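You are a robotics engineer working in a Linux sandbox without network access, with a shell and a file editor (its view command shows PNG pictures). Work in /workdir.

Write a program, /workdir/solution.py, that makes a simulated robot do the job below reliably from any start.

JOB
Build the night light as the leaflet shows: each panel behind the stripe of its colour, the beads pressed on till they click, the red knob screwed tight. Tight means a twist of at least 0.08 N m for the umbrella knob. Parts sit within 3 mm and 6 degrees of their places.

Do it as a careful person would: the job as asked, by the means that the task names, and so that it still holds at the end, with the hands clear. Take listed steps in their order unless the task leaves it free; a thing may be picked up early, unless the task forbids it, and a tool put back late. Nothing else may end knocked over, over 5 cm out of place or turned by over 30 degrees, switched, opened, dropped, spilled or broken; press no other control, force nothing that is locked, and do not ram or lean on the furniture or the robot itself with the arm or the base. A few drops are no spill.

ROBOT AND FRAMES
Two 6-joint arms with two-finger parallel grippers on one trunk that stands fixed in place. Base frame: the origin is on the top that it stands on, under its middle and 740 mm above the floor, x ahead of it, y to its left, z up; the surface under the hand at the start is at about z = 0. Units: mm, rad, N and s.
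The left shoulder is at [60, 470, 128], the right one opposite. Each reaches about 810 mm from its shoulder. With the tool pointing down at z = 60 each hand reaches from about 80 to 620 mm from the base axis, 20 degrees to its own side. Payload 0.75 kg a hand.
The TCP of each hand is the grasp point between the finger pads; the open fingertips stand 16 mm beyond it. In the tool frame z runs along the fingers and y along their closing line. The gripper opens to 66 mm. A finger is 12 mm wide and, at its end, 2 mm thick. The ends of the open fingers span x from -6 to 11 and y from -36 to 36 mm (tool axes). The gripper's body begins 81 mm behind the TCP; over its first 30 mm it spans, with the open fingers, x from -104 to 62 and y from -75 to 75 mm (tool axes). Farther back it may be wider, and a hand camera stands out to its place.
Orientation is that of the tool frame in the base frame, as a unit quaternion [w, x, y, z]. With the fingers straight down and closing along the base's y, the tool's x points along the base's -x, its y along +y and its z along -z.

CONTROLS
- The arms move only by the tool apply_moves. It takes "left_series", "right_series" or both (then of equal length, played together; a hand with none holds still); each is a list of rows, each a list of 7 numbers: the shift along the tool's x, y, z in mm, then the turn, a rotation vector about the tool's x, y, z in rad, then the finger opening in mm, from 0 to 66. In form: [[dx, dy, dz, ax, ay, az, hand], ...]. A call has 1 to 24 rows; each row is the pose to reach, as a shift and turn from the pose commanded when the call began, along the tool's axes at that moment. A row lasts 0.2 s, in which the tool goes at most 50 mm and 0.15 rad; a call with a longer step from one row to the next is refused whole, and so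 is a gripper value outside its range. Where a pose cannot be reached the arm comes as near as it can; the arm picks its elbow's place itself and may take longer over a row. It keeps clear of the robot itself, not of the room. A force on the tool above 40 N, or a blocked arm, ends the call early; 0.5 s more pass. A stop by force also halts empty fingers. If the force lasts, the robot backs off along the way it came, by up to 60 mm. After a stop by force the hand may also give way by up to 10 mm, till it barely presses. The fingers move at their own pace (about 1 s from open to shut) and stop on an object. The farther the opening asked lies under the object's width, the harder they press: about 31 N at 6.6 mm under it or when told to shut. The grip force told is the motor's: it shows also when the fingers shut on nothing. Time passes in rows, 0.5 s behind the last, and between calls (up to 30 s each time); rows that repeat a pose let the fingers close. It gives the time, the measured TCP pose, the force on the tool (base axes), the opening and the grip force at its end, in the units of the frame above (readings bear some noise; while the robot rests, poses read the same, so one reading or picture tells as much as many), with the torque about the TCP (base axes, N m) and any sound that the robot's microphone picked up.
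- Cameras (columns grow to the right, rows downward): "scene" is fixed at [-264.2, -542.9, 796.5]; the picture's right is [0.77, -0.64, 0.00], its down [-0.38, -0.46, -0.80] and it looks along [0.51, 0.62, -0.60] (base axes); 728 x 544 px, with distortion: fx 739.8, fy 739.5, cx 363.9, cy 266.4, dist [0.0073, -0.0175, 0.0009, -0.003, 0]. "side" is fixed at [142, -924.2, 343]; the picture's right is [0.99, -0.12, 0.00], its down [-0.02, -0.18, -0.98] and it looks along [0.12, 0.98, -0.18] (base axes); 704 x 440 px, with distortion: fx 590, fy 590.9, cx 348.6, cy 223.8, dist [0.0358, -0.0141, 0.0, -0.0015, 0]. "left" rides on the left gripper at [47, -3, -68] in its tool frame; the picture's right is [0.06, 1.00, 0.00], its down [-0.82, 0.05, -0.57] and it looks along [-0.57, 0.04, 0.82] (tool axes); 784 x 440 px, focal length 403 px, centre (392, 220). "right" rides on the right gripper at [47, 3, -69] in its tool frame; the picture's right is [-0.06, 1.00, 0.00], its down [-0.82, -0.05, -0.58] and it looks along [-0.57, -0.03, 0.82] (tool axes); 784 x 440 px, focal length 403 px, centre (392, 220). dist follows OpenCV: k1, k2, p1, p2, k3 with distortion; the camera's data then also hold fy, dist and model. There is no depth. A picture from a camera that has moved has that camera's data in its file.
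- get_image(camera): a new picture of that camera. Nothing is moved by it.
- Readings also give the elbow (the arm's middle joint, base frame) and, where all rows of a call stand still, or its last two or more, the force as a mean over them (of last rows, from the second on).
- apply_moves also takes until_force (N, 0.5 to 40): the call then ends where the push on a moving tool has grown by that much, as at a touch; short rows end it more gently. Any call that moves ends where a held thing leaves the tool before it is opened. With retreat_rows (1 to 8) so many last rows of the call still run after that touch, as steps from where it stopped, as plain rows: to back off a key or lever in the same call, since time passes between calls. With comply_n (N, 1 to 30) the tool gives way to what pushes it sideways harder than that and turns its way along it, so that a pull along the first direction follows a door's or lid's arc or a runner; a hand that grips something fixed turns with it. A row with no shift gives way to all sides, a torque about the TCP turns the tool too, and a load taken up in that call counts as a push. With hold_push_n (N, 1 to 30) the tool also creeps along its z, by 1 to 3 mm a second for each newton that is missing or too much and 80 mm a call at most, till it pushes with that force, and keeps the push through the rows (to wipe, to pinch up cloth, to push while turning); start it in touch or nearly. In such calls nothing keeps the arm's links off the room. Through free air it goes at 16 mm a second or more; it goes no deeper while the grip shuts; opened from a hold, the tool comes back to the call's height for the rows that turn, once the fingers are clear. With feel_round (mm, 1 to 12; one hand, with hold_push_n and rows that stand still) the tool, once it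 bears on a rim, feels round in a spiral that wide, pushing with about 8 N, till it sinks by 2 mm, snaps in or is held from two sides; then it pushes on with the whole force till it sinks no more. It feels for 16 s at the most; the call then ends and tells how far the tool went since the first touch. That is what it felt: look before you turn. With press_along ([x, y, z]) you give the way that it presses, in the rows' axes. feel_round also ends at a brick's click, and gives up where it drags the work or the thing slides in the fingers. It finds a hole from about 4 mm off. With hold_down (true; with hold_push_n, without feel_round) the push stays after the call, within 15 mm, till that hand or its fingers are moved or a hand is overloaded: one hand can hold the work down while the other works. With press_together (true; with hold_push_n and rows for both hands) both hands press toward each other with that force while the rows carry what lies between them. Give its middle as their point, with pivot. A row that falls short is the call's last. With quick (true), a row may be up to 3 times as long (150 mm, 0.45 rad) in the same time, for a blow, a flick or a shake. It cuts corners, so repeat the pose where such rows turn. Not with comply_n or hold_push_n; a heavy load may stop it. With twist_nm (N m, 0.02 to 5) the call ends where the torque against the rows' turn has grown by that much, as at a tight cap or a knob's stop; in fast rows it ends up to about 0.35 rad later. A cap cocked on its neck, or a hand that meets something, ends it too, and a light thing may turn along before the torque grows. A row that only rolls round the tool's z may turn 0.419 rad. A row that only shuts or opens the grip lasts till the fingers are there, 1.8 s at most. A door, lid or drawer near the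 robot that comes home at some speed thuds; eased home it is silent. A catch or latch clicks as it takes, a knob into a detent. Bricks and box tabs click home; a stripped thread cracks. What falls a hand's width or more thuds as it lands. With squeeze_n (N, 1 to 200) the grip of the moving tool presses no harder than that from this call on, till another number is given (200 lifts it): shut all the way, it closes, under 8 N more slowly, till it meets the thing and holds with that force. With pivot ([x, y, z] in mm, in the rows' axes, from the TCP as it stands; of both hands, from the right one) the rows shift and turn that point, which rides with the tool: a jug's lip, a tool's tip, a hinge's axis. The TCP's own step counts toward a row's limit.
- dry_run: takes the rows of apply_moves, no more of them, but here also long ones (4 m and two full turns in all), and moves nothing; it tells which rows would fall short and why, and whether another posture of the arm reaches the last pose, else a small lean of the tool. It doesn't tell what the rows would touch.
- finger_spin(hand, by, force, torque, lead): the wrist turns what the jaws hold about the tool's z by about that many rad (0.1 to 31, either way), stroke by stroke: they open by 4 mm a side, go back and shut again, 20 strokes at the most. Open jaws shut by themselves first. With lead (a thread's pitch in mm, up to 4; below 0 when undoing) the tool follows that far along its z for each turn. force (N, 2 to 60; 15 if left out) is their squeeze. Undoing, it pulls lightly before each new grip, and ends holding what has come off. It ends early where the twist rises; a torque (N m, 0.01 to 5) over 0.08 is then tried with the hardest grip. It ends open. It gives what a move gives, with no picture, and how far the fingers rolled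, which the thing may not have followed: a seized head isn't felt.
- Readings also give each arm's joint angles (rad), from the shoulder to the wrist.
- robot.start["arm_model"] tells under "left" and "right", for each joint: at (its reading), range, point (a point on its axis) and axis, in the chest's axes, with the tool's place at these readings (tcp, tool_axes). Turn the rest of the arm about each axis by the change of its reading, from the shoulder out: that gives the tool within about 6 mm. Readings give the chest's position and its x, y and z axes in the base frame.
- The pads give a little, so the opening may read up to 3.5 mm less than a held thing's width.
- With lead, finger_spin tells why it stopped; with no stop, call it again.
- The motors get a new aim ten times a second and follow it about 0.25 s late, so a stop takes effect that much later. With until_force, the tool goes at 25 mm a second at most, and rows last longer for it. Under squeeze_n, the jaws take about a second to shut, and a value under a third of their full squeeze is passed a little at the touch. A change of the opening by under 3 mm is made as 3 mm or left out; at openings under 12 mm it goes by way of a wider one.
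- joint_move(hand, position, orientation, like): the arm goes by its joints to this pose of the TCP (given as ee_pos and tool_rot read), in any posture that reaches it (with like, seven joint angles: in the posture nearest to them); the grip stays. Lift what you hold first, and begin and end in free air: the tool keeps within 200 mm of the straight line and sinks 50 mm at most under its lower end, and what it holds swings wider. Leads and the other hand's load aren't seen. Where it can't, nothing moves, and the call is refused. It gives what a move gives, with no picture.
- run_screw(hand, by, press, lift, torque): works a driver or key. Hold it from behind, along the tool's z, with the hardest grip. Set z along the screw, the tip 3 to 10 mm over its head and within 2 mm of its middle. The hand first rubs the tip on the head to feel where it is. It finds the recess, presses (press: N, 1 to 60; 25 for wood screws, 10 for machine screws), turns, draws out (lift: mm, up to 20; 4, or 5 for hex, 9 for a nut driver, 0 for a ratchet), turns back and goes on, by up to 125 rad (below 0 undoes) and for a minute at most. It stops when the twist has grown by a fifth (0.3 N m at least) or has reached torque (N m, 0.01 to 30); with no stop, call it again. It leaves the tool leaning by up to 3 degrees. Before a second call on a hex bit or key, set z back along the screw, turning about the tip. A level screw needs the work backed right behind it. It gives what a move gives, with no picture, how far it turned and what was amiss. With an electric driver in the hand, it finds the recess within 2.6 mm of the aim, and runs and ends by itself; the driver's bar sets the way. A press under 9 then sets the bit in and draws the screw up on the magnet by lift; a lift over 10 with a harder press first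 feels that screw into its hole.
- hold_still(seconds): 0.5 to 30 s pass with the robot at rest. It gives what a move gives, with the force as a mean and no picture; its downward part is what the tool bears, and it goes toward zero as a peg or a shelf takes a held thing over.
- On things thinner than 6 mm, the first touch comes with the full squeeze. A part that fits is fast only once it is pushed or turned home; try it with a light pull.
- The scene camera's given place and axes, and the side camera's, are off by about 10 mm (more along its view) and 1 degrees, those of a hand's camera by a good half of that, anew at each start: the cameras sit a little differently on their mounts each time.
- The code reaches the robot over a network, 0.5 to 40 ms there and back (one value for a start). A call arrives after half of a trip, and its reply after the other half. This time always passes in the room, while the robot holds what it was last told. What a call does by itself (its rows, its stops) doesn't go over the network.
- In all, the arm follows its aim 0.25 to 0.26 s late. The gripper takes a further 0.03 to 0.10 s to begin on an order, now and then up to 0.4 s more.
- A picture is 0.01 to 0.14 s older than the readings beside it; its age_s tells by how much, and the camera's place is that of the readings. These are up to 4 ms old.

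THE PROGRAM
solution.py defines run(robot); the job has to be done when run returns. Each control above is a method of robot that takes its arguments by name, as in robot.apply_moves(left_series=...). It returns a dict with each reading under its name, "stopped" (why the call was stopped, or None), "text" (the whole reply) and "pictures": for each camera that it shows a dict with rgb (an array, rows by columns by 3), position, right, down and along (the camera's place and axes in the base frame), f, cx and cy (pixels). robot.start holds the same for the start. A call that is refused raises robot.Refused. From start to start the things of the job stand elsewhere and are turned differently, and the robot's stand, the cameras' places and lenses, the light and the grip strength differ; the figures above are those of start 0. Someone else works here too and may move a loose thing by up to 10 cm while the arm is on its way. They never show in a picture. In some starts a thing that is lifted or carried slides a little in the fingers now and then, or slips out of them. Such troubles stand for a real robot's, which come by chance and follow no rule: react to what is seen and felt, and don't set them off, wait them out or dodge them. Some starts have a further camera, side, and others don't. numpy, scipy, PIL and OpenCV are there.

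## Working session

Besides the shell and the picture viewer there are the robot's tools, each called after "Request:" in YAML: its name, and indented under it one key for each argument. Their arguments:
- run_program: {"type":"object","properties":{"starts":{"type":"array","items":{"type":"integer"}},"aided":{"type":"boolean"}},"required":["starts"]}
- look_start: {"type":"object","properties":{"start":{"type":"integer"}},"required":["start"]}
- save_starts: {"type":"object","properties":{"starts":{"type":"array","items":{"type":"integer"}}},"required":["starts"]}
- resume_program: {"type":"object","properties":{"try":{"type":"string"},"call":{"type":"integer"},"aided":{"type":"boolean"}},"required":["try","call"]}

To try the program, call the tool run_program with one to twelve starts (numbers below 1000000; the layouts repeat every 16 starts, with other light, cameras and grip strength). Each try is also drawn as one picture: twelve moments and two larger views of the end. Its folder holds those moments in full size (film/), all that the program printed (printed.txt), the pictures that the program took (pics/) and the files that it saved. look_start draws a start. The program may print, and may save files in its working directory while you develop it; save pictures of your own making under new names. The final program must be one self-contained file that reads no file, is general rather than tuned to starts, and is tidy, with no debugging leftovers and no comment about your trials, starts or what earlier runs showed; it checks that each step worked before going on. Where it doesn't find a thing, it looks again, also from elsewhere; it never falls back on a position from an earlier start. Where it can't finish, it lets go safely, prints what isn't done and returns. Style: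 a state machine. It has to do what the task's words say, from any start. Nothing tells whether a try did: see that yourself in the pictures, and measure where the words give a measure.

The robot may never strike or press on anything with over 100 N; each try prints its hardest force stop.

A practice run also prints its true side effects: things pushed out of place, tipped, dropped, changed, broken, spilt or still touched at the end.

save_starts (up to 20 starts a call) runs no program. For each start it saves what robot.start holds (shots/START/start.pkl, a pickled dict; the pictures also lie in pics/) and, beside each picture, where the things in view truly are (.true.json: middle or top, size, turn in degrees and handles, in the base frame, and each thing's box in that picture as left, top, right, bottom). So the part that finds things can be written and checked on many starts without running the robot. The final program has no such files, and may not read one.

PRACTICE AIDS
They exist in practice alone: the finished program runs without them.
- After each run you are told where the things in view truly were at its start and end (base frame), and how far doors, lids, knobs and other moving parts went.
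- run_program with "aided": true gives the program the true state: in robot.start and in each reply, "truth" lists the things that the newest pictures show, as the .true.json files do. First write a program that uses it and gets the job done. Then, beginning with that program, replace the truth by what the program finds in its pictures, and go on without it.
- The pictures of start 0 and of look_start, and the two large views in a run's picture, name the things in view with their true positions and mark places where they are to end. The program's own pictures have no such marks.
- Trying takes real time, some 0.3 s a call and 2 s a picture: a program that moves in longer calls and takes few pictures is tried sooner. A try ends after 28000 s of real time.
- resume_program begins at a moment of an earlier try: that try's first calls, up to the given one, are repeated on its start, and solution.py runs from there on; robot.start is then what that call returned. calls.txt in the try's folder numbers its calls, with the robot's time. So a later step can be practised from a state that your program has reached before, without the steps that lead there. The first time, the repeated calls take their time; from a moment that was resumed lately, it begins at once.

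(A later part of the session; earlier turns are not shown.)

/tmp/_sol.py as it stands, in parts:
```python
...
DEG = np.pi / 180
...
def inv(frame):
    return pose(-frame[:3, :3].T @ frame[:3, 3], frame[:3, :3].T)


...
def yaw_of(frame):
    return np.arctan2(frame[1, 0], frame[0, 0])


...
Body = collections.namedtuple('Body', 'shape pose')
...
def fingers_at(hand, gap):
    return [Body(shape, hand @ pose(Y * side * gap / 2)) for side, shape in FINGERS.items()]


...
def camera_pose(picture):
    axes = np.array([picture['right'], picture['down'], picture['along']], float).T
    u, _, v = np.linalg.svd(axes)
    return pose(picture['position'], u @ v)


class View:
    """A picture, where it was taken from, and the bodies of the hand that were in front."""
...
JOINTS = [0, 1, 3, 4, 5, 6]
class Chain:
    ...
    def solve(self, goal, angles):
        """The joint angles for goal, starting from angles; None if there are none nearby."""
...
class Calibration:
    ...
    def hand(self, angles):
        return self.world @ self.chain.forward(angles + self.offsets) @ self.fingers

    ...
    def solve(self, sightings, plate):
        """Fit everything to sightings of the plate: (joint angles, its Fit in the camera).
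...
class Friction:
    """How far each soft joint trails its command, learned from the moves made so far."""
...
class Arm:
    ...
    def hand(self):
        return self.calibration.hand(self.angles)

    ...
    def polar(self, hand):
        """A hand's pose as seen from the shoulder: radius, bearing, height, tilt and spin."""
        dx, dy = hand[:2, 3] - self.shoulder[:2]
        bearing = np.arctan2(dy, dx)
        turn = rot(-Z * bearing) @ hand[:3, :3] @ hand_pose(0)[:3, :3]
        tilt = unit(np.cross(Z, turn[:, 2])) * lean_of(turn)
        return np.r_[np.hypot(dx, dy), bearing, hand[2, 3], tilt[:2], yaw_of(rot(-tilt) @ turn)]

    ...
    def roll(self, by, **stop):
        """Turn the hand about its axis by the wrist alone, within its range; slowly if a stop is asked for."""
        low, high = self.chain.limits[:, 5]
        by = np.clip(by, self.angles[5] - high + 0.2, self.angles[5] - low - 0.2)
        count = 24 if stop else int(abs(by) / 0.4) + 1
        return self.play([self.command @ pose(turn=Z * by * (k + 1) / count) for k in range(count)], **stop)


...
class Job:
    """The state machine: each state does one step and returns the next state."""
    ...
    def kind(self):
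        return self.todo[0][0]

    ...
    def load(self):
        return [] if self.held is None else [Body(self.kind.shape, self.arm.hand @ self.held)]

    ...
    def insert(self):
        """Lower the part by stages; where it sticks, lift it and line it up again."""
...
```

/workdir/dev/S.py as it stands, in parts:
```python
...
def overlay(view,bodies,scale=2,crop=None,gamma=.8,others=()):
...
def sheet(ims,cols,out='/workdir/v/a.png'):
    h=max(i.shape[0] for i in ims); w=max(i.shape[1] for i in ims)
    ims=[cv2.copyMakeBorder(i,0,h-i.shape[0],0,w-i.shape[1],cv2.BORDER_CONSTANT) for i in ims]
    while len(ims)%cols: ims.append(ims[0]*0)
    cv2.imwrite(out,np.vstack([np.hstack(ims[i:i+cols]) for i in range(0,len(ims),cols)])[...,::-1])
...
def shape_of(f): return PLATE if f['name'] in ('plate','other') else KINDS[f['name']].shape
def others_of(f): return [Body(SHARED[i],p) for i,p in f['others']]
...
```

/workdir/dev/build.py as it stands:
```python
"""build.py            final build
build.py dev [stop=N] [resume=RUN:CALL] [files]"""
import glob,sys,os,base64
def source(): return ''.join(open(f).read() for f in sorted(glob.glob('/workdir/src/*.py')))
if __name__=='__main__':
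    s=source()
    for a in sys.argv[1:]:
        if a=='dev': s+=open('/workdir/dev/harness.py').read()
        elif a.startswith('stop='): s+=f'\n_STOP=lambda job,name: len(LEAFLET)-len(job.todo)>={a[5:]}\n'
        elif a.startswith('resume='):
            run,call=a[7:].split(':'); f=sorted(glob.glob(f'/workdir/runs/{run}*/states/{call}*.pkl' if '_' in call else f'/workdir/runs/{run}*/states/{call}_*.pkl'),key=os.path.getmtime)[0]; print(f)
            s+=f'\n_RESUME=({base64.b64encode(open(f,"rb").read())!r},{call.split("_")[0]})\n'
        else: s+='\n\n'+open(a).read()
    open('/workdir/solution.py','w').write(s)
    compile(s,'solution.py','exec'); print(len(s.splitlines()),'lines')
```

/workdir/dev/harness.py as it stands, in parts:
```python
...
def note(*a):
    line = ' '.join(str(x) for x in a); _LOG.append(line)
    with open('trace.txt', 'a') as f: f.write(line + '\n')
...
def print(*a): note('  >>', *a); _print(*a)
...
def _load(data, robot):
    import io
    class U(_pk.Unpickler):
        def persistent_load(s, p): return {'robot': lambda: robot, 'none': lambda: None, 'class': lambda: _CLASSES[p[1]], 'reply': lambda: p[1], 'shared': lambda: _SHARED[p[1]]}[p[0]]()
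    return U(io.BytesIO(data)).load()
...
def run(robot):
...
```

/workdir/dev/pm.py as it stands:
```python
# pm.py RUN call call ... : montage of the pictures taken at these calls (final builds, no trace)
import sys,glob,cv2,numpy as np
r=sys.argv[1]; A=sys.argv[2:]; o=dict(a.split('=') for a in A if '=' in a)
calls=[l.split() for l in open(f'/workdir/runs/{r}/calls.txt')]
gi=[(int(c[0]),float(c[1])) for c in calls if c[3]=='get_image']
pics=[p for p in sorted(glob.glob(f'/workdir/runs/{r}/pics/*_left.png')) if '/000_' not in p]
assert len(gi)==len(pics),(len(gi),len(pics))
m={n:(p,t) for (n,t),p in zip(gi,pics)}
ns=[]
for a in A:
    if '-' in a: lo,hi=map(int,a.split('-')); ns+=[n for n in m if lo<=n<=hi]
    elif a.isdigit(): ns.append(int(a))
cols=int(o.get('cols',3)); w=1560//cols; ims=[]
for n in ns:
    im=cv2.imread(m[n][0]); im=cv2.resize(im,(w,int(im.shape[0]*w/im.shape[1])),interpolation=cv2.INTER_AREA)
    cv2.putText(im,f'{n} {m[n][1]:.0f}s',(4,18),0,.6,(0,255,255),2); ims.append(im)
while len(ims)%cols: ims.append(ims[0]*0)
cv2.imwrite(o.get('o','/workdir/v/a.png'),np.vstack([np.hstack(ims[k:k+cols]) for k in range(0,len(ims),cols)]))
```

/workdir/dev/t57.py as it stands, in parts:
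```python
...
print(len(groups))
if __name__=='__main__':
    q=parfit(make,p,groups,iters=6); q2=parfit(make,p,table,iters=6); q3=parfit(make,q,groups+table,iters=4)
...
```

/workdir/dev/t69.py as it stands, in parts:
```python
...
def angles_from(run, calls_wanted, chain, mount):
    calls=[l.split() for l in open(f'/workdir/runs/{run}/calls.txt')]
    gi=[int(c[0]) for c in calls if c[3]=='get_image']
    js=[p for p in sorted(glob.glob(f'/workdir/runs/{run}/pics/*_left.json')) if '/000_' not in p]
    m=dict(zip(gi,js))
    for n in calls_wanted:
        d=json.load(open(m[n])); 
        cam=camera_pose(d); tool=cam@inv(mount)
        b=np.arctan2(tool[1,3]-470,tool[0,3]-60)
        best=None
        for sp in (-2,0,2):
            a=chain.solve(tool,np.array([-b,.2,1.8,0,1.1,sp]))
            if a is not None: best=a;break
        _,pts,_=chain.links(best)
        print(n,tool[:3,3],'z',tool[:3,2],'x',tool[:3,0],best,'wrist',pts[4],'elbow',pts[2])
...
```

```bash
cd /workdir/dev && cat ../runs/047_start102402/pics/002_left.json; cat > fake.py <<'E'
# fake.py RUN DEVRUN [until]: replay a final-build run from its pictures alone, with tracing into /tmp/fake
import sys,os,json,glob,pickle,shutil
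sys.path.insert(0,'/workdir/dev')
RUN,DEV=sys.argv[1:3]; UNTIL=int(sys.argv[3]) if len(sys.argv)>3 else 9999
srcf=os.environ.get('SRC')
import build as _b
text=(open(srcf).read() if srcf else _b.source())+open('/workdir/dev/harness.py').read()
open('/tmp/_fake.py','w').write(text); exec(compile(text,'/tmp/_fake.py','exec'))
d=f'/workdir/runs/{RUN}'; out='/workdir/runs/f'+RUN; shutil.rmtree(out,ignore_errors=True); os.makedirs(out); os.chdir(out); os.symlink(d+'/pics','pics')
calls=[l.split() for l in open(d+'/calls.txt')]
gi=[int(c[0]) for c in calls if c[3]=='get_image']
js=dict(zip(gi,[p for p in sorted(glob.glob(d+'/pics/*_left.json')) if '/000_' not in p]))
start=pickle.load(open(f'/workdir/runs/{DEV}/rec.pkl','rb'))[2]
st=sorted(glob.glob(f'/workdir/runs/{DEV}/states/*_choose.pkl'),key=os.path.getmtime)[0]
MOUNT=_load(open(st,'rb').read(),None)[0].arm.calibration.told_mount
class End(BaseException): pass
class Fake:
    class Refused(Exception): pass
    def __init__(s): s.start=start; s.n=0; s.gap=66.; s.angles=np.array(start['left_joint angles']); s.job=None
    def pic(s,n):
        p=json.load(open(js[n])); p={k:np.array(v) if isinstance(v,list) else v for k,v in p.items()}
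        if isinstance(p.get('f'),type(None)): p['f']=p.get('fx')
        for k in ('f','cx','cy'): p.setdefault(k,start['pictures']['left'][k])
        return p
    def __getattr__(s,name):
        def call(**kw):
            s.n+=1
            if name=='get_image':
                nxt=min(n for n in gi if n>=s.n) if s.n<=gi[-1] else None
                if nxt is None or nxt>UNTIL: raise End
                if nxt!=s.n: note('SKIP',s.n,nxt)
                s.n=nxt; REC.n=nxt
                p=s.pic(s.n); p['rgb']=cv2.imread(js[s.n][:-4]+'png')[...,::-1].copy()
                return dict(stopped=None,text='',pictures={'left':p})
            if s.n in gi: note('EXTRA',s.n,name); s.n-=1; REC.n=s.n
            nxt=min(n for n in gi if n>s.n) if s.n<gi[-1] else gi[-1]
            arm=JOB[0].arm
            if 'right_series' in kw or kw.get('hand')=='right': return {**start,'text':''}
            tool=camera_pose(s.pic(nxt))@inv(MOUNT)
            seed=np.array(kw['like'])[JOINTS] if 'like' in kw else arm.angles
            b=np.arctan2(tool[1,3]-470,tool[0,3]-60); a=arm.chain.solve(tool,np.array([-b,.2,1.8,0,1.1,arm.polar(tool)[5]]))
            if name=='apply_moves':
                o=kw['left_series'][-1][6]
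                s.gap=o if o else (JOB[0].kind.width-1.1 if JOB[0].held is not None or sys._getframe(4).f_code.co_name in('take','screw') else 0.)
            return {**start,'text':'','stopped':None,'time_s':float(calls[s.n-1][1]),'left_ee_pos':tool[:3,3].tolist(),'left_tool_rot':np.roll(Rotation.from_matrix(tool[:3,:3]).as_quat(),1).tolist(),'left_joint angles':np.insert(a,2,0).tolist(),'left_finger_gap':s.gap,'pictures':{}}
        return call
JOB=[]; _init=Job.__init__
def init(s,robot):
    global REC
    REC=robot; JOB.append(s); _init(s,robot)
Job.__init__=init
Friction.learn=lambda *a:None
try: run(Fake())
except End: _pk.dump(_FITS,open('fits.pkl','wb'))
E
export OMP_NUM_THREADS=1; time python3 fake.py 047_start102402 048_start102402 283; grep -vE "fit#" ../runs/f047_start102402/trace.txt | grep -E "^plate|^==|SKIP|EXTRA|>>" | cut -c1-520 | awk '{printf "%s; ", $0}' | sed 's/real=[0-9]* //g' | cut -c1-4000
```

```text
{"position": [280.6, 376.2, 320.7], "right": [0.9715, 0.237, 0.0003], "down": [0.1935, -0.794, 0.5763], "along": [0.1367, -0.5598, -0.8172], "f": 403.4, "cx": 392.0, "cy": 220.0, "age_s": 0.098}green panel, choose: the part cannot be reached
green panel, line_up: the part has shifted in the fingers
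== 0 t=0 start light 0; plate [294.62 238.77  18.  ] 0.7472173330909739 [('light', [205.0, 114.0]), ('post', None), ('post', [319.0, 369.0]), ('post', [215.0, 369.0]), ('post', [371.0, 370.0]), ('blue panel', [313.0, 464.0]), ('green panel', None), ('yellow panel', [270.0, 464.0]), ('pink panel', [356.0, 465.0]), ('roof', [348.0, 18.0]), ('bead', [119.0, 344.0]), ('bead', [135.0, 261.0]), ('bead', [141.0, 199.0]), ('bead', [190.0, 268.0]), ('knob', [134.0, 42.0])]; == 32 t=49 choose light 0; == 32 t=49 approach light 0; == 35 t=83 take light 0; == 43 t=88 bring light 0; == 46 t=93 line_up light 0; == 49 t=96 insert light 0; == 58 t=103 inspect light 0; == 59 t=103 advance light 0; == 59 t=103 choose post 0; == 59 t=103 approach post 0; == 62 t=107 take post 0; == 70 t=113 bring post 0; == 73 t=117 line_up post 0; == 79 t=122 insert post 0; == 90 t=132 inspect post 0; == 91 t=132 advance post 0; == 91 t=132 choose post 1; == 91 t=132 approach post 1; == 94 t=138 take post 1; == 102 t=144 bring post 1; == 105 t=148 line_up post 1; EXTRA 116 apply_moves; == 116 t=157 insert post 1; == 127 t=166 inspect post 1; == 128 t=166 advance post 1; == 128 t=166 choose post 2; == 128 t=166 approach post 2; == 131 t=170 take post 2; == 139 t=176 bring post 2; == 142 t=184 line_up post 2; == 145 t=186 insert post 2; == 154 t=194 inspect post 2; == 155 t=194 advance post 2; == 155 t=194 choose post 3; == 155 t=194 seek post 3; == 158 t=199 choose post 3; == 158 t=199 approach post 3; == 161 t=204 take post 3; == 169 t=210 bring post 3; == 172 t=216 line_up post 3; == 181 t=223 insert post 3; == 192 t=233 inspect post 3; == 193 t=233 advance post 3; == 193 t=233 choose blue panel 0; == 193 t=233 approach blue panel 0; == 197 t=241 take blue panel 0; == 205 t=246 bring blue panel 0; == 210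 t=260 line_up blue panel 0; == 216 t=264 insert blue panel 0; == 231 t=281 inspect blue panel 0; == 232 t=281 advance blue panel 0; == 232 t=281 choose green panel 1; == 232 t=281 seek green panel 1; == 235 t=286 choose green panel 1;   >> green panel, choose: the part cannot be reached; == 235 t=286 recover green panel 1; == 236 t=288 choose green panel 1; == 236 t=288 seek green panel 1; EXTRA 239 joint_move; == 239 t=292 choose green panel 1; == 239 t=292 approach green panel 1; == 242 t=295 take green panel 1; == 250 t=300 bring green panel 1; == 253 t=308 line_up green panel 1; == 265 t=319 insert green panel 1; == 273 t=330 line_up green panel 1; EXTRA 275 apply_moves; EXTRA 275 apply_moves; EXTRA 275 apply_moves; EXTRA 275 apply_moves;   >> green panel, line_up: the part has shifted in the fingers; == 282 t=339 recover green panel 1; 
real	1m14.203s
user	1m14.472s
sys	0m1.175s
```

```bash
cd /workdir/dev && awk '/^== 242 /{p=1} p' ../runs/f047_start102402/trace.txt | grep -vE "within|move#" | cut -c1-130 | head -75; python3 pm.py 047_start102402 250 253 256 265 269 275 cols=2
```

```text
== 242 t=295 real=68 take green panel 1
    fit#244 refit green panel v1 s0.51 n147 [ 0.43 -0.38  1.75 -0.21  0.16 -0.76]
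    fit#246 refit green panel v1 s0.48 n140 [-0.55  0.25 -0.33  0.23  0.14  0.32]
    fit#248 locate_held green panel v1 s0.20 n86 [ 0.   -0.01  0.   -0.07 -0.    0.01]
    fit#248 locate_held green panel v1 s0.47 n90 [-0.01 -0.79  0.02  0.9  -0.    0.8 ]
    fit#248 locate_held green panel v1 s0.47 n89 [-0.01 -0.79  0.04  0.92  0.    0.8 ]
    fit#248 locate_held green panel v1 s0.45 n91 [-0.14 -0.4  -0.3   1.17  0.81  0.91]
    fit#248 locate_held green panel v1 s0.45 n91 [-0.14 -0.4  -0.3   1.17  0.81  0.91]
    fit#248 locate_held green panel v1 s0.56 n52 [ 0.02 -0.07  0.05 -0.5   0.06  1.06]
    fit#250 locate_held green panel v1 s0.44 n133 [ 0.02 -0.01  0.01 -0.12 -0.01 -0.11]
    fit#250 locate_held green panel v1 s0.44 n133 [ 0.02 -0.01  0.09 -0.12 -0.06 -0.18]
    fit#250 locate_held green panel v1 s0.49 n133 [-0.11 -0.05 -0.13 -0.14 -0.79 -0.03]
    fit#250 locate_held green panel v1 s0.36 n133 [-0.15 -0.06 -0.16  0.13  0.49 -0.95]
    fit#250 locate_held green panel v1 s0.51 n133 [-0.02 -0.29 -0.06 -0.4  -0.07 -0.24]
    fit#250 locate_held green panel v1 s0.51 n133 [-0.02 -0.29 -0.06 -0.4  -0.07 -0.24]
== 250 t=300 real=68 bring green panel 1
    fit#253 locate_held green panel v1 s0.34 n132 [ 0.01 -0.08  0.01 -0.12 -0.01 -0.16]
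    fit#253 locate_held green panel v1 s0.29 n129 [ 0.    0.01  0.03 -0.45 -0.04 -0.23]
    fit#253 locate_held green panel v1 s0.34 n134 [ 0.32 -0.12  0.35  0.28  1.08 -0.41]
    fit#253 locate_held green panel v1 s0.39 n138 [ 0.18  0.03  0.09  0.69 -0.11 -0.71]
    fit#253 locate_held green panel v1 s0.45 n128 [ 0.08 -0.21  0.07 -1.05  0.14  0.07]
    fit#253 locate_held green panel v1 s0.45 n128 [ 0.08 -0.21  0.07 -1.05  0.14  0.07]
== 253 t=308 real=70 line_up green panel 1
    fit#256 locate_held green panel v1 s0.15 n130 [ 0.01  0.08  0.   -0.2   0.01 -0.18]
    fit#256 locate_held green panel v1 s0.29 n119 [ 0.   -0.28 -0.02 -1.49  0.13  0.51]
    fit#256 locate_held green panel v1 s0.33 n117 [-0.04 -0.3   0.05 -1.52 -0.79  0.34]
    fit#256 locate_held green panel v1 s0.23 n132 [-0.2   0.11 -0.16 -0.18  0.3   1.3 ]
    fit#256 locate_held green panel v1 s0.36 n124 [ 0.03  0.35  0.05 -0.61 -0.03 -0.4 ]
    fit#256 locate_held green panel v1 s0.38 n65 [ 0.02 -0.04  0.07  0.49  1.03 -0.67]
    fit#259 locate_held green panel v1 s0.23 n119 [ 0.02 -0.03  0.01  0.07 -0.01  0.25]
    fit#259 locate_held green panel v1 s0.21 n108 [ 0.   -0.83  0.   -0.55 -0.    0.38]
    fit#259 locate_held green panel v1 s0.36 n117 [ 0.27 -0.25  0.3  -0.13  0.57  0.39]
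    fit#259 locate_held green panel v1 s0.40 n116 [-0.26 -0.1  -0.29 -0.08 -0.34  0.31]
    fit#259 locate_held green panel v1 s0.41 n128 [-0.19 -0.03 -0.21  0.31 -0.34 -0.24]
    fit#259 locate_held green panel v1 s0.60 n107 [ 0.14  0.26 -0.11  0.57  0.28  0.34]
    fit#262 locate_held green panel v1 s0.25 n118 [ 0.02  0.05  0.01 -0.02 -0.01  0.07]
    fit#262 locate_held green panel v1 s0.26 n115 [ 0.02 -0.1   0.09 -0.13 -0.07  0.11]
    fit#262 locate_held green panel v1 s0.31 n118 [-0.05  0.11 -0.07  0.02 -0.48 -0.06]
    fit#262 locate_held green panel v1 s0.34 n97 [ 0.22 -0.14  0.17 -0.12  0.45  0.07]
    fit#262 locate_held green panel v1 s0.34 n92 [-0.24 -0.28 -0.31 -0.32  1.36 -0.17]
    fit#262 locate_held green panel v1 s0.46 n127 [-0.42 -0.1  -0.39  0.08 -1.15 -0.45]
    fit#265 locate_held green panel v1 s0.23 n119 [ 0.01 -0.01  0.    0.12  0.03  0.17]
    fit#265 locate_held green panel v1 s0.25 n105 [ 0.02 -1.38  0.03 -0.86  0.08  0.54]
    fit#265 locate_held green panel v1 s0.31 n116 [-0.06 -0.18 -0.08 -0.06  0.21 -0.12]
    fit#265 locate_held green panel v1 s0.32 n118 [ 0.06  0.13  0.03  0.18  0.24 -0.69]
    fit#265 locate_held green panel v1 s0.32 n116 [-0.19 -0.48 -0.23 -0.64  1.3   0.6 ]
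    fit#265 locate_held green panel v1 s0.43 n110 [-0.04 -0.15 -0.09  0.35 -0.18  0.08]
== 265 t=319 real=72 insert green panel 1
    fit#267 locate_held green panel v1 s0.31 n107 [ 0.02 -0.09  0.01  0.2  -0.02 -0.02]
    fit#267 locate_held green panel v1 s0.35 n97 [ 0.01 -0.9   0.08 -0.36 -0.11  0.07]
    fit#267 locate_held green panel v1 s0.37 n108 [-0.11 -0.44 -0.12  0.   -0.78  0.34]
    fit#267 locate_held green panel v1 s0.27 n82 [-0.19 -0.43 -0.24 -0.43  1.61  0.38]
    fit#267 locate_held green panel v1 s0.36 n129 [ 0.27 -0.01  0.31  0.43  0.66 -0.01]
    fit#267 locate_held green panel v1 s0.48 n103 [-0.01 -0.18  0.01  0.44 -0.23 -0.06]
    fit#269 locate_held green panel v1 s0.20 n79 [ 0.   -0.02  0.   -0.16  0.    0.13]
    fit#269 locate_held green panel v1 s0.34 n74 [-0.08 -0.29 -0.05 -0.72  0.03 -3.63]
    fit#269 locate_held green panel v1 s0.27 n71 [-0.07 -0.1  -0.06 -0.66  0.29 -0.88]
    fit#269 locate_held green panel v1 s0.30 n73 [ 0.01  0.29  0.02 -0.21 -0.03 -1.47]
    fit#269 locate_held green panel v1 s0.37 n107 [-0.54  0.29 -0.56 -0.18 -0.76 -1.31]
    fit#269 locate_held green panel v1 s0.45 n49 [-0.01 -0.19  0.03 -0.61  0.16 -1.43]
    fit#272 locate_held green panel v1 s0.39 n100 [ 0.02 -0.15  0.01 -0.22 -0.01  0.23]
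    fit#272 locate_held green panel v1 s0.33 n110 [-0.04  0.55 -0.12  0.42  0.05 -3.38]
    fit#272 locate_held green panel v1 s0.36 n100 [-0.44 -0.3  -0.45 -0.3  -0.51  0.12]
    fit#272 locate_held green panel v1 s0.36 n101 [-0.11 -0.04 -0.1  -0.21 -0.3   0.01]
    fit#272 locate_held green panel v1 s0.49 n105 [-0.04 -0.02 -0.05  0.22  0.2  -0.23]
    fit#272 locate_held green panel v1 s0.54 n78 [ 0.07 -0.11  0.1   0.56  0.3   0.22]
== 273 t=330 real=73 line_up green panel 1
EXTRA 275 apply_moves
EXTRA 275 apply_moves
EXTRA 275 apply_moves
EXTRA 275 apply_moves
    fit#275 locate_held green panel v1 s0.29 n101 [-0.    0.1  -0.    0.13 -0.   -0.48]
    fit#275 locate_held green panel v1 s0.37 n102 [-0.01 -0.05 -0.04  0.1   0.01 -0.98]
    fit#275 locate_held green panel v1 s0.40 n101 [-0.2  -0.01 -0.25  0.09  0.84 -0.71]
    fit#275 locate_held green panel v1 s0.51 n100 [ 0.38 -0.04  0.41 -0.17 -0.52 -0.42]
```

View /workdir/v/a.png

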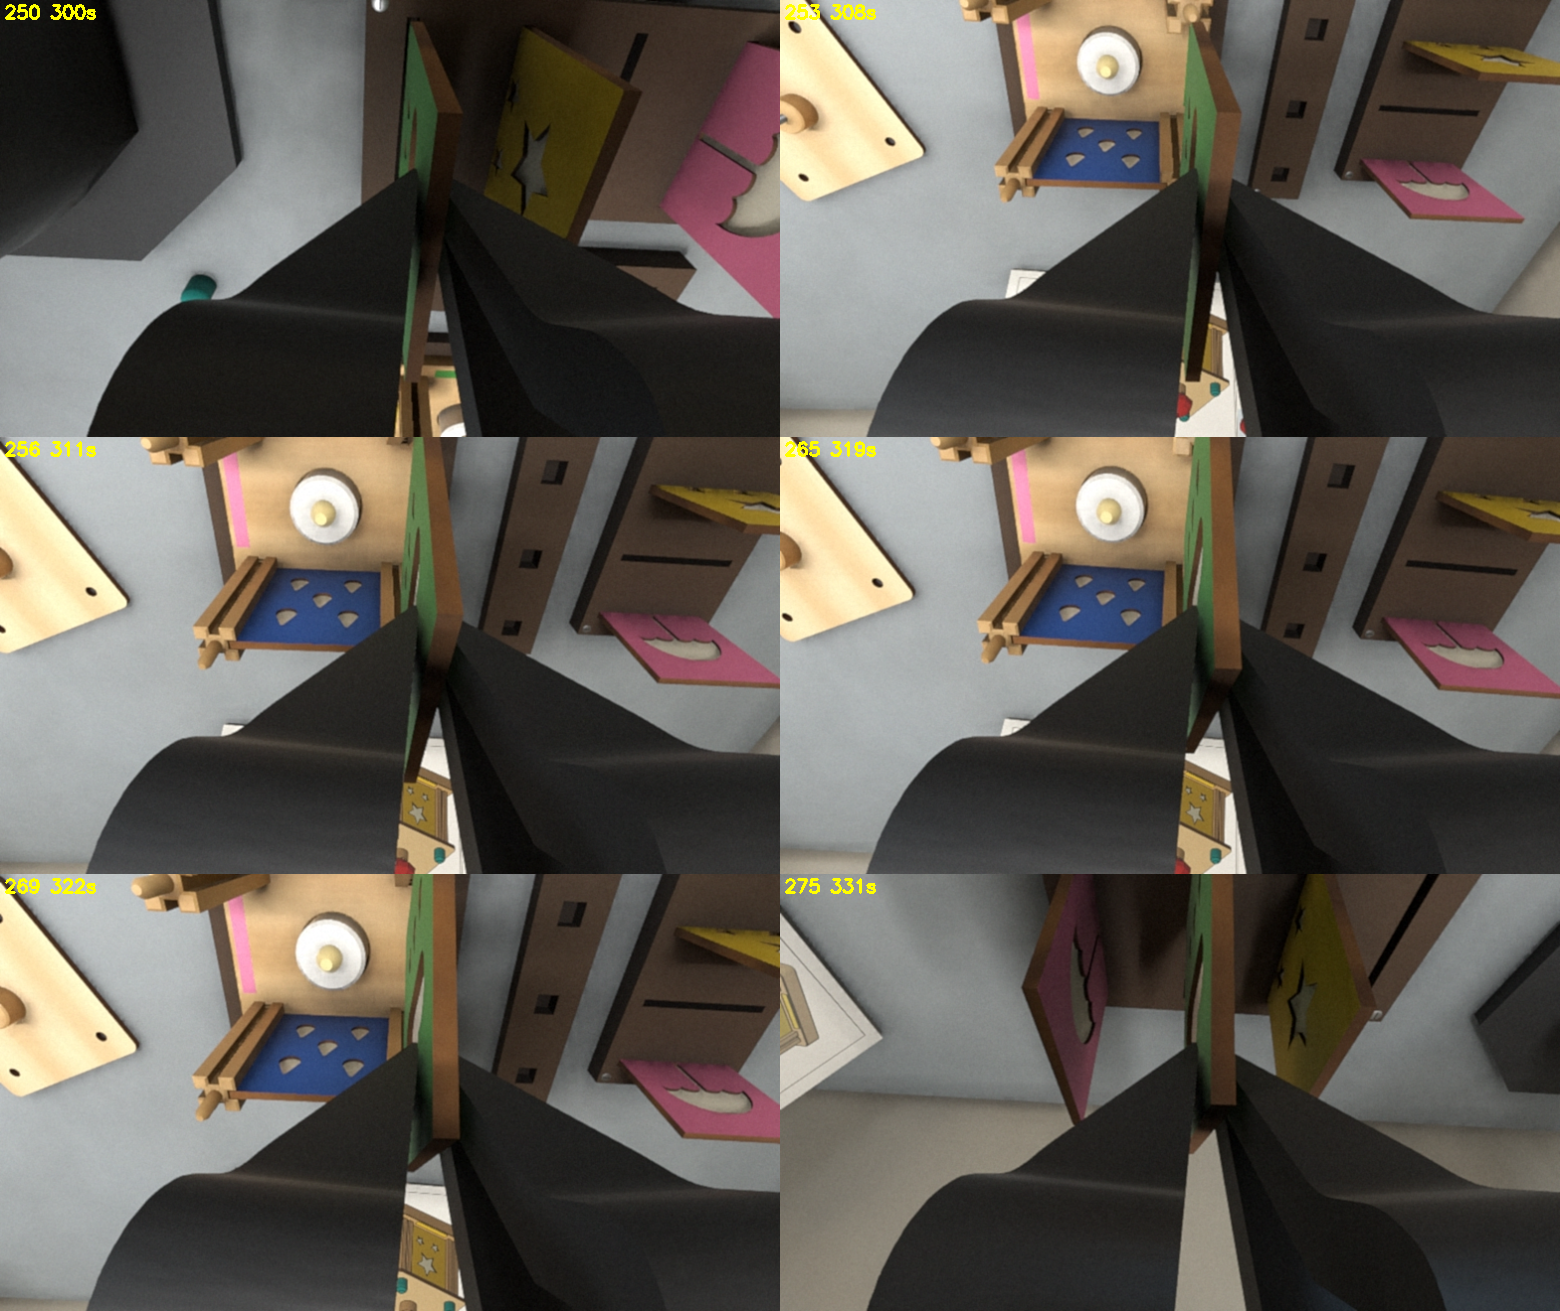

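```bash
cd /workdir/dev && cat > fshow.py <<'E'
# fshow.py RUN n n ...: overlays of the fits of a pseudo-replay
from S import *
class FRun:
    def __init__(s,run):
        d=f'/workdir/runs/{run}'; s.F=pickle.load(open(f'/workdir/runs/f{run}/fits.pkl','rb'))
        gi=[int(l.split()[0]) for l in open(d+'/calls.txt') if l.split()[3]=='get_image']
        s.js=dict(zip(gi,[p for p in sorted(glob.glob(d+'/pics/*_left.json')) if '/000_' not in p]))
    def fits(s,n): return [f for f in s.F if f['n']==n]
    def view(s,n):
        p={k:np.array(v) if isinstance(v,list) else v for k,v in json.load(open(s.js[n])).items()}; p['rgb']=cv2.imread(s.js[n][:-4]+'png')[...,::-1].copy()
        F=s.fits(n)
        if not F: return View(p)
        f=F[-1]; return View(p,f['camera'],f['hand'],fingers_at(f['hand'],f['gap']))
if __name__=='__main__':
    r=FRun(sys.argv[1]); A=sys.argv[2:]; o=dict(a.split('=') for a in A if '=' in a); crop=[int(x) for x in o['c'].split(',')] if 'c' in o else None; ims=[]
    for n in [int(a) for a in A if a.isdigit()]:
        v=r.view(n); last={}
        for f in r.fits(n): last[(f['name'],tuple((f['pose'][:2,3]/25).round()))]=f
        B=[(shape_of(f),v.hand@inv(f['hand'])@f['pose'],[Body(b.shape,v.hand@inv(f['hand'])@b.pose) for b in others_of(f)]) for f in last.values() ]
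        im=overlay(v,B,float(o.get('s',1)),crop,float(o.get('g',.7))); cv2.putText(im,str(n),(4,18),0,.6,(255,255,0),2); ims.append(im)
        print(n,[(f['name'],f['pose'][:3,3].round(1),round(yaw_of(f['pose'])/DEG,1)) for f in last.values()])
    sheet(ims,int(o.get('cols',min(len(ims),max(1,1600//ims[0].shape[1])))))
E
export OMP_NUM_THREADS=1; python3 fshow.py 047_start102402 242 244 246 248 250 253 c=310,0,480,440 s=1.5; awk '/^== 232 /{p=1} /^== 242 /{p=0} p' ../runs/f047_start102402/trace.txt | cut -c1-150;  awk '/approach green/{p=1} /bring green/{p=0} p' ../runs/048_start102402/trace.txt | cut -c1-150
```

```text
242 [('green panel', array([232.4, 460.2,  12. ]), np.float64(93.6))]
244 [('green panel', array([229.1, 456.3,   4.7]), np.float64(91.6))]
246 [('green panel', array([228.9, 455.8,   2.7]), np.float64(91.9))]
248 [('green panel', array([-14.6,  -2.2,  84.1]), np.float64(0.7)), ('green panel', array([-40.5,  -0.4,  67.7]), np.float64(1.1))]
250 [('green panel', array([-14.5,  -2. ,  82. ]), np.float64(0.6)), ('green panel', array([-3.1, -1.9, 81.5]), np.float64(0.4))]
253 [('green panel', array([-13.4,  -1.3,  82.4]), np.float64(0.3)), ('green panel', array([-4.2, -0.9, 79.6]), np.float64(0.5)), ('other', array([294.5, 239.2,  17.7]), np.float64(1.5))]
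== 232 t=281 real=65 advance blue panel 0
== 232 t=281 real=65 choose green panel 1
== 232 t=281 real=65 seek green panel 1
  move#233 travel x15 to [211.5 464.  172. ] err [ 0.3  -0.2   0.54  0.02  0.19  0.24] F [-0.2  0.6  0.2] gap 66.0
== 235 t=286 real=66 choose green panel 1
  >> green panel, choose: the part cannot be reached
== 235 t=286 real=66 recover green panel 1
  move#236 get_clear x3 to [205.4 463.5 196.7] err [ -2.65  90.42 -24.55  -0.03  -0.06 -89.96] F [-0.2  0.6  0.2] gap 66.0
== 236 t=288 real=66 choose green panel 1
== 236 t=288 real=66 seek green panel 1
  move#238 travel x39 to [275.2 380.4 172. ] err [-72.48 173.5    0.13   0.02  -0.18 135.01] F [-0.2  0.6  0.2] gap 66.0
EXTRA 239 joint_move
== 239 t=292 real=67 choose green panel 1
== 239 t=292 real=67 approach green panel 1
  move#240 travel x4 to [231.5 471.5 119.9] err [-0.27  0.39 -0.18  0.2  -0.1   0.03] F [-0.2  0.6  0.2] gap 23.0
    fit#242 locate green panel v1 s0.60 n112 [ 0.22  0.41  0.04 -0.09  0.03  0.21]
    fit#242 locate green panel v1 s0.48 n131 [ 0.58 -0.09  1.44 -0.01  0.18 -0.09]
    fit#242 locate green panel v1 s0.43 n129 [ 0.7   0.11  4.15 -0.1   0.55 -0.25]
== 220 t=255 real=269 approach green panel 1
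  move#221 travel x12 to [228.  475.8 114.5] err [ 0.17 -0.23  1.15 -0.09 -0.01 -0.1 ] F [ 4.5 -0.6  1.7] gap 22.8
    fit#223 locate green panel v1 s0.78 n126 [-0.46 -0.09  0.23  0.27  0.37  0.11]
    fit#223 locate green panel v1 s0.87 n123 [ 0.16 -0.48 -0.84  0.08 -0.33  0.03]
    fit#223 locate green panel v1 s0.87 n123 [ 0.16 -0.48 -0.84  0.08 -0.33  0.03]
== 223 t=260 real=273 take green panel 1
  move#224 take x3 to [228.7 475.1  88.7] err [ 0.79  0.28  0.17 -0.1  -0.05 -0.06] F [0.1 1.4 3.5] gap 22.8
    fit#225 refit green panel v1 s0.75 n123 [ 1.4   0.32  3.22 -0.24  0.53  0.35]
  move#226 take x1 to [228.4 476.5  86.1] err [-0.06 -0.64  0.3  -0.09  0.1  -0.11] F [ 2.5 -1.   1.3] gap 22.8
    fit#227 refit green panel v1 s0.93 n141 [ 0.03 -0.09  1.27 -0.19  0.31 -0.07]
    fit#229 locate_held green panel v1 s0.68 n84 [-0.03 -0.17 -0.01  0.2   0.01  0.08]
    fit#229 locate_held green panel v1 s0.94 n83 [-0.08 -0.22 -0.3   0.22  0.17  0.2 ]
  move#230 get_clear x2 to [228.7 476.2 108.6] err [-0.57  0.64 -0.14  0.07  0.04  0.13] F [ 0.1  0.2 -3.5] gap 2.9
    fit#231 locate_held green panel v1 s0.96 n123 [-0.01 -0.02 -0.   -0.3   0.05  0.07]
    fit#231 locate_held green panel v1 s0.96 n123 [-0.01 -0.02  0.   -0.3   0.08  0.06]
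```

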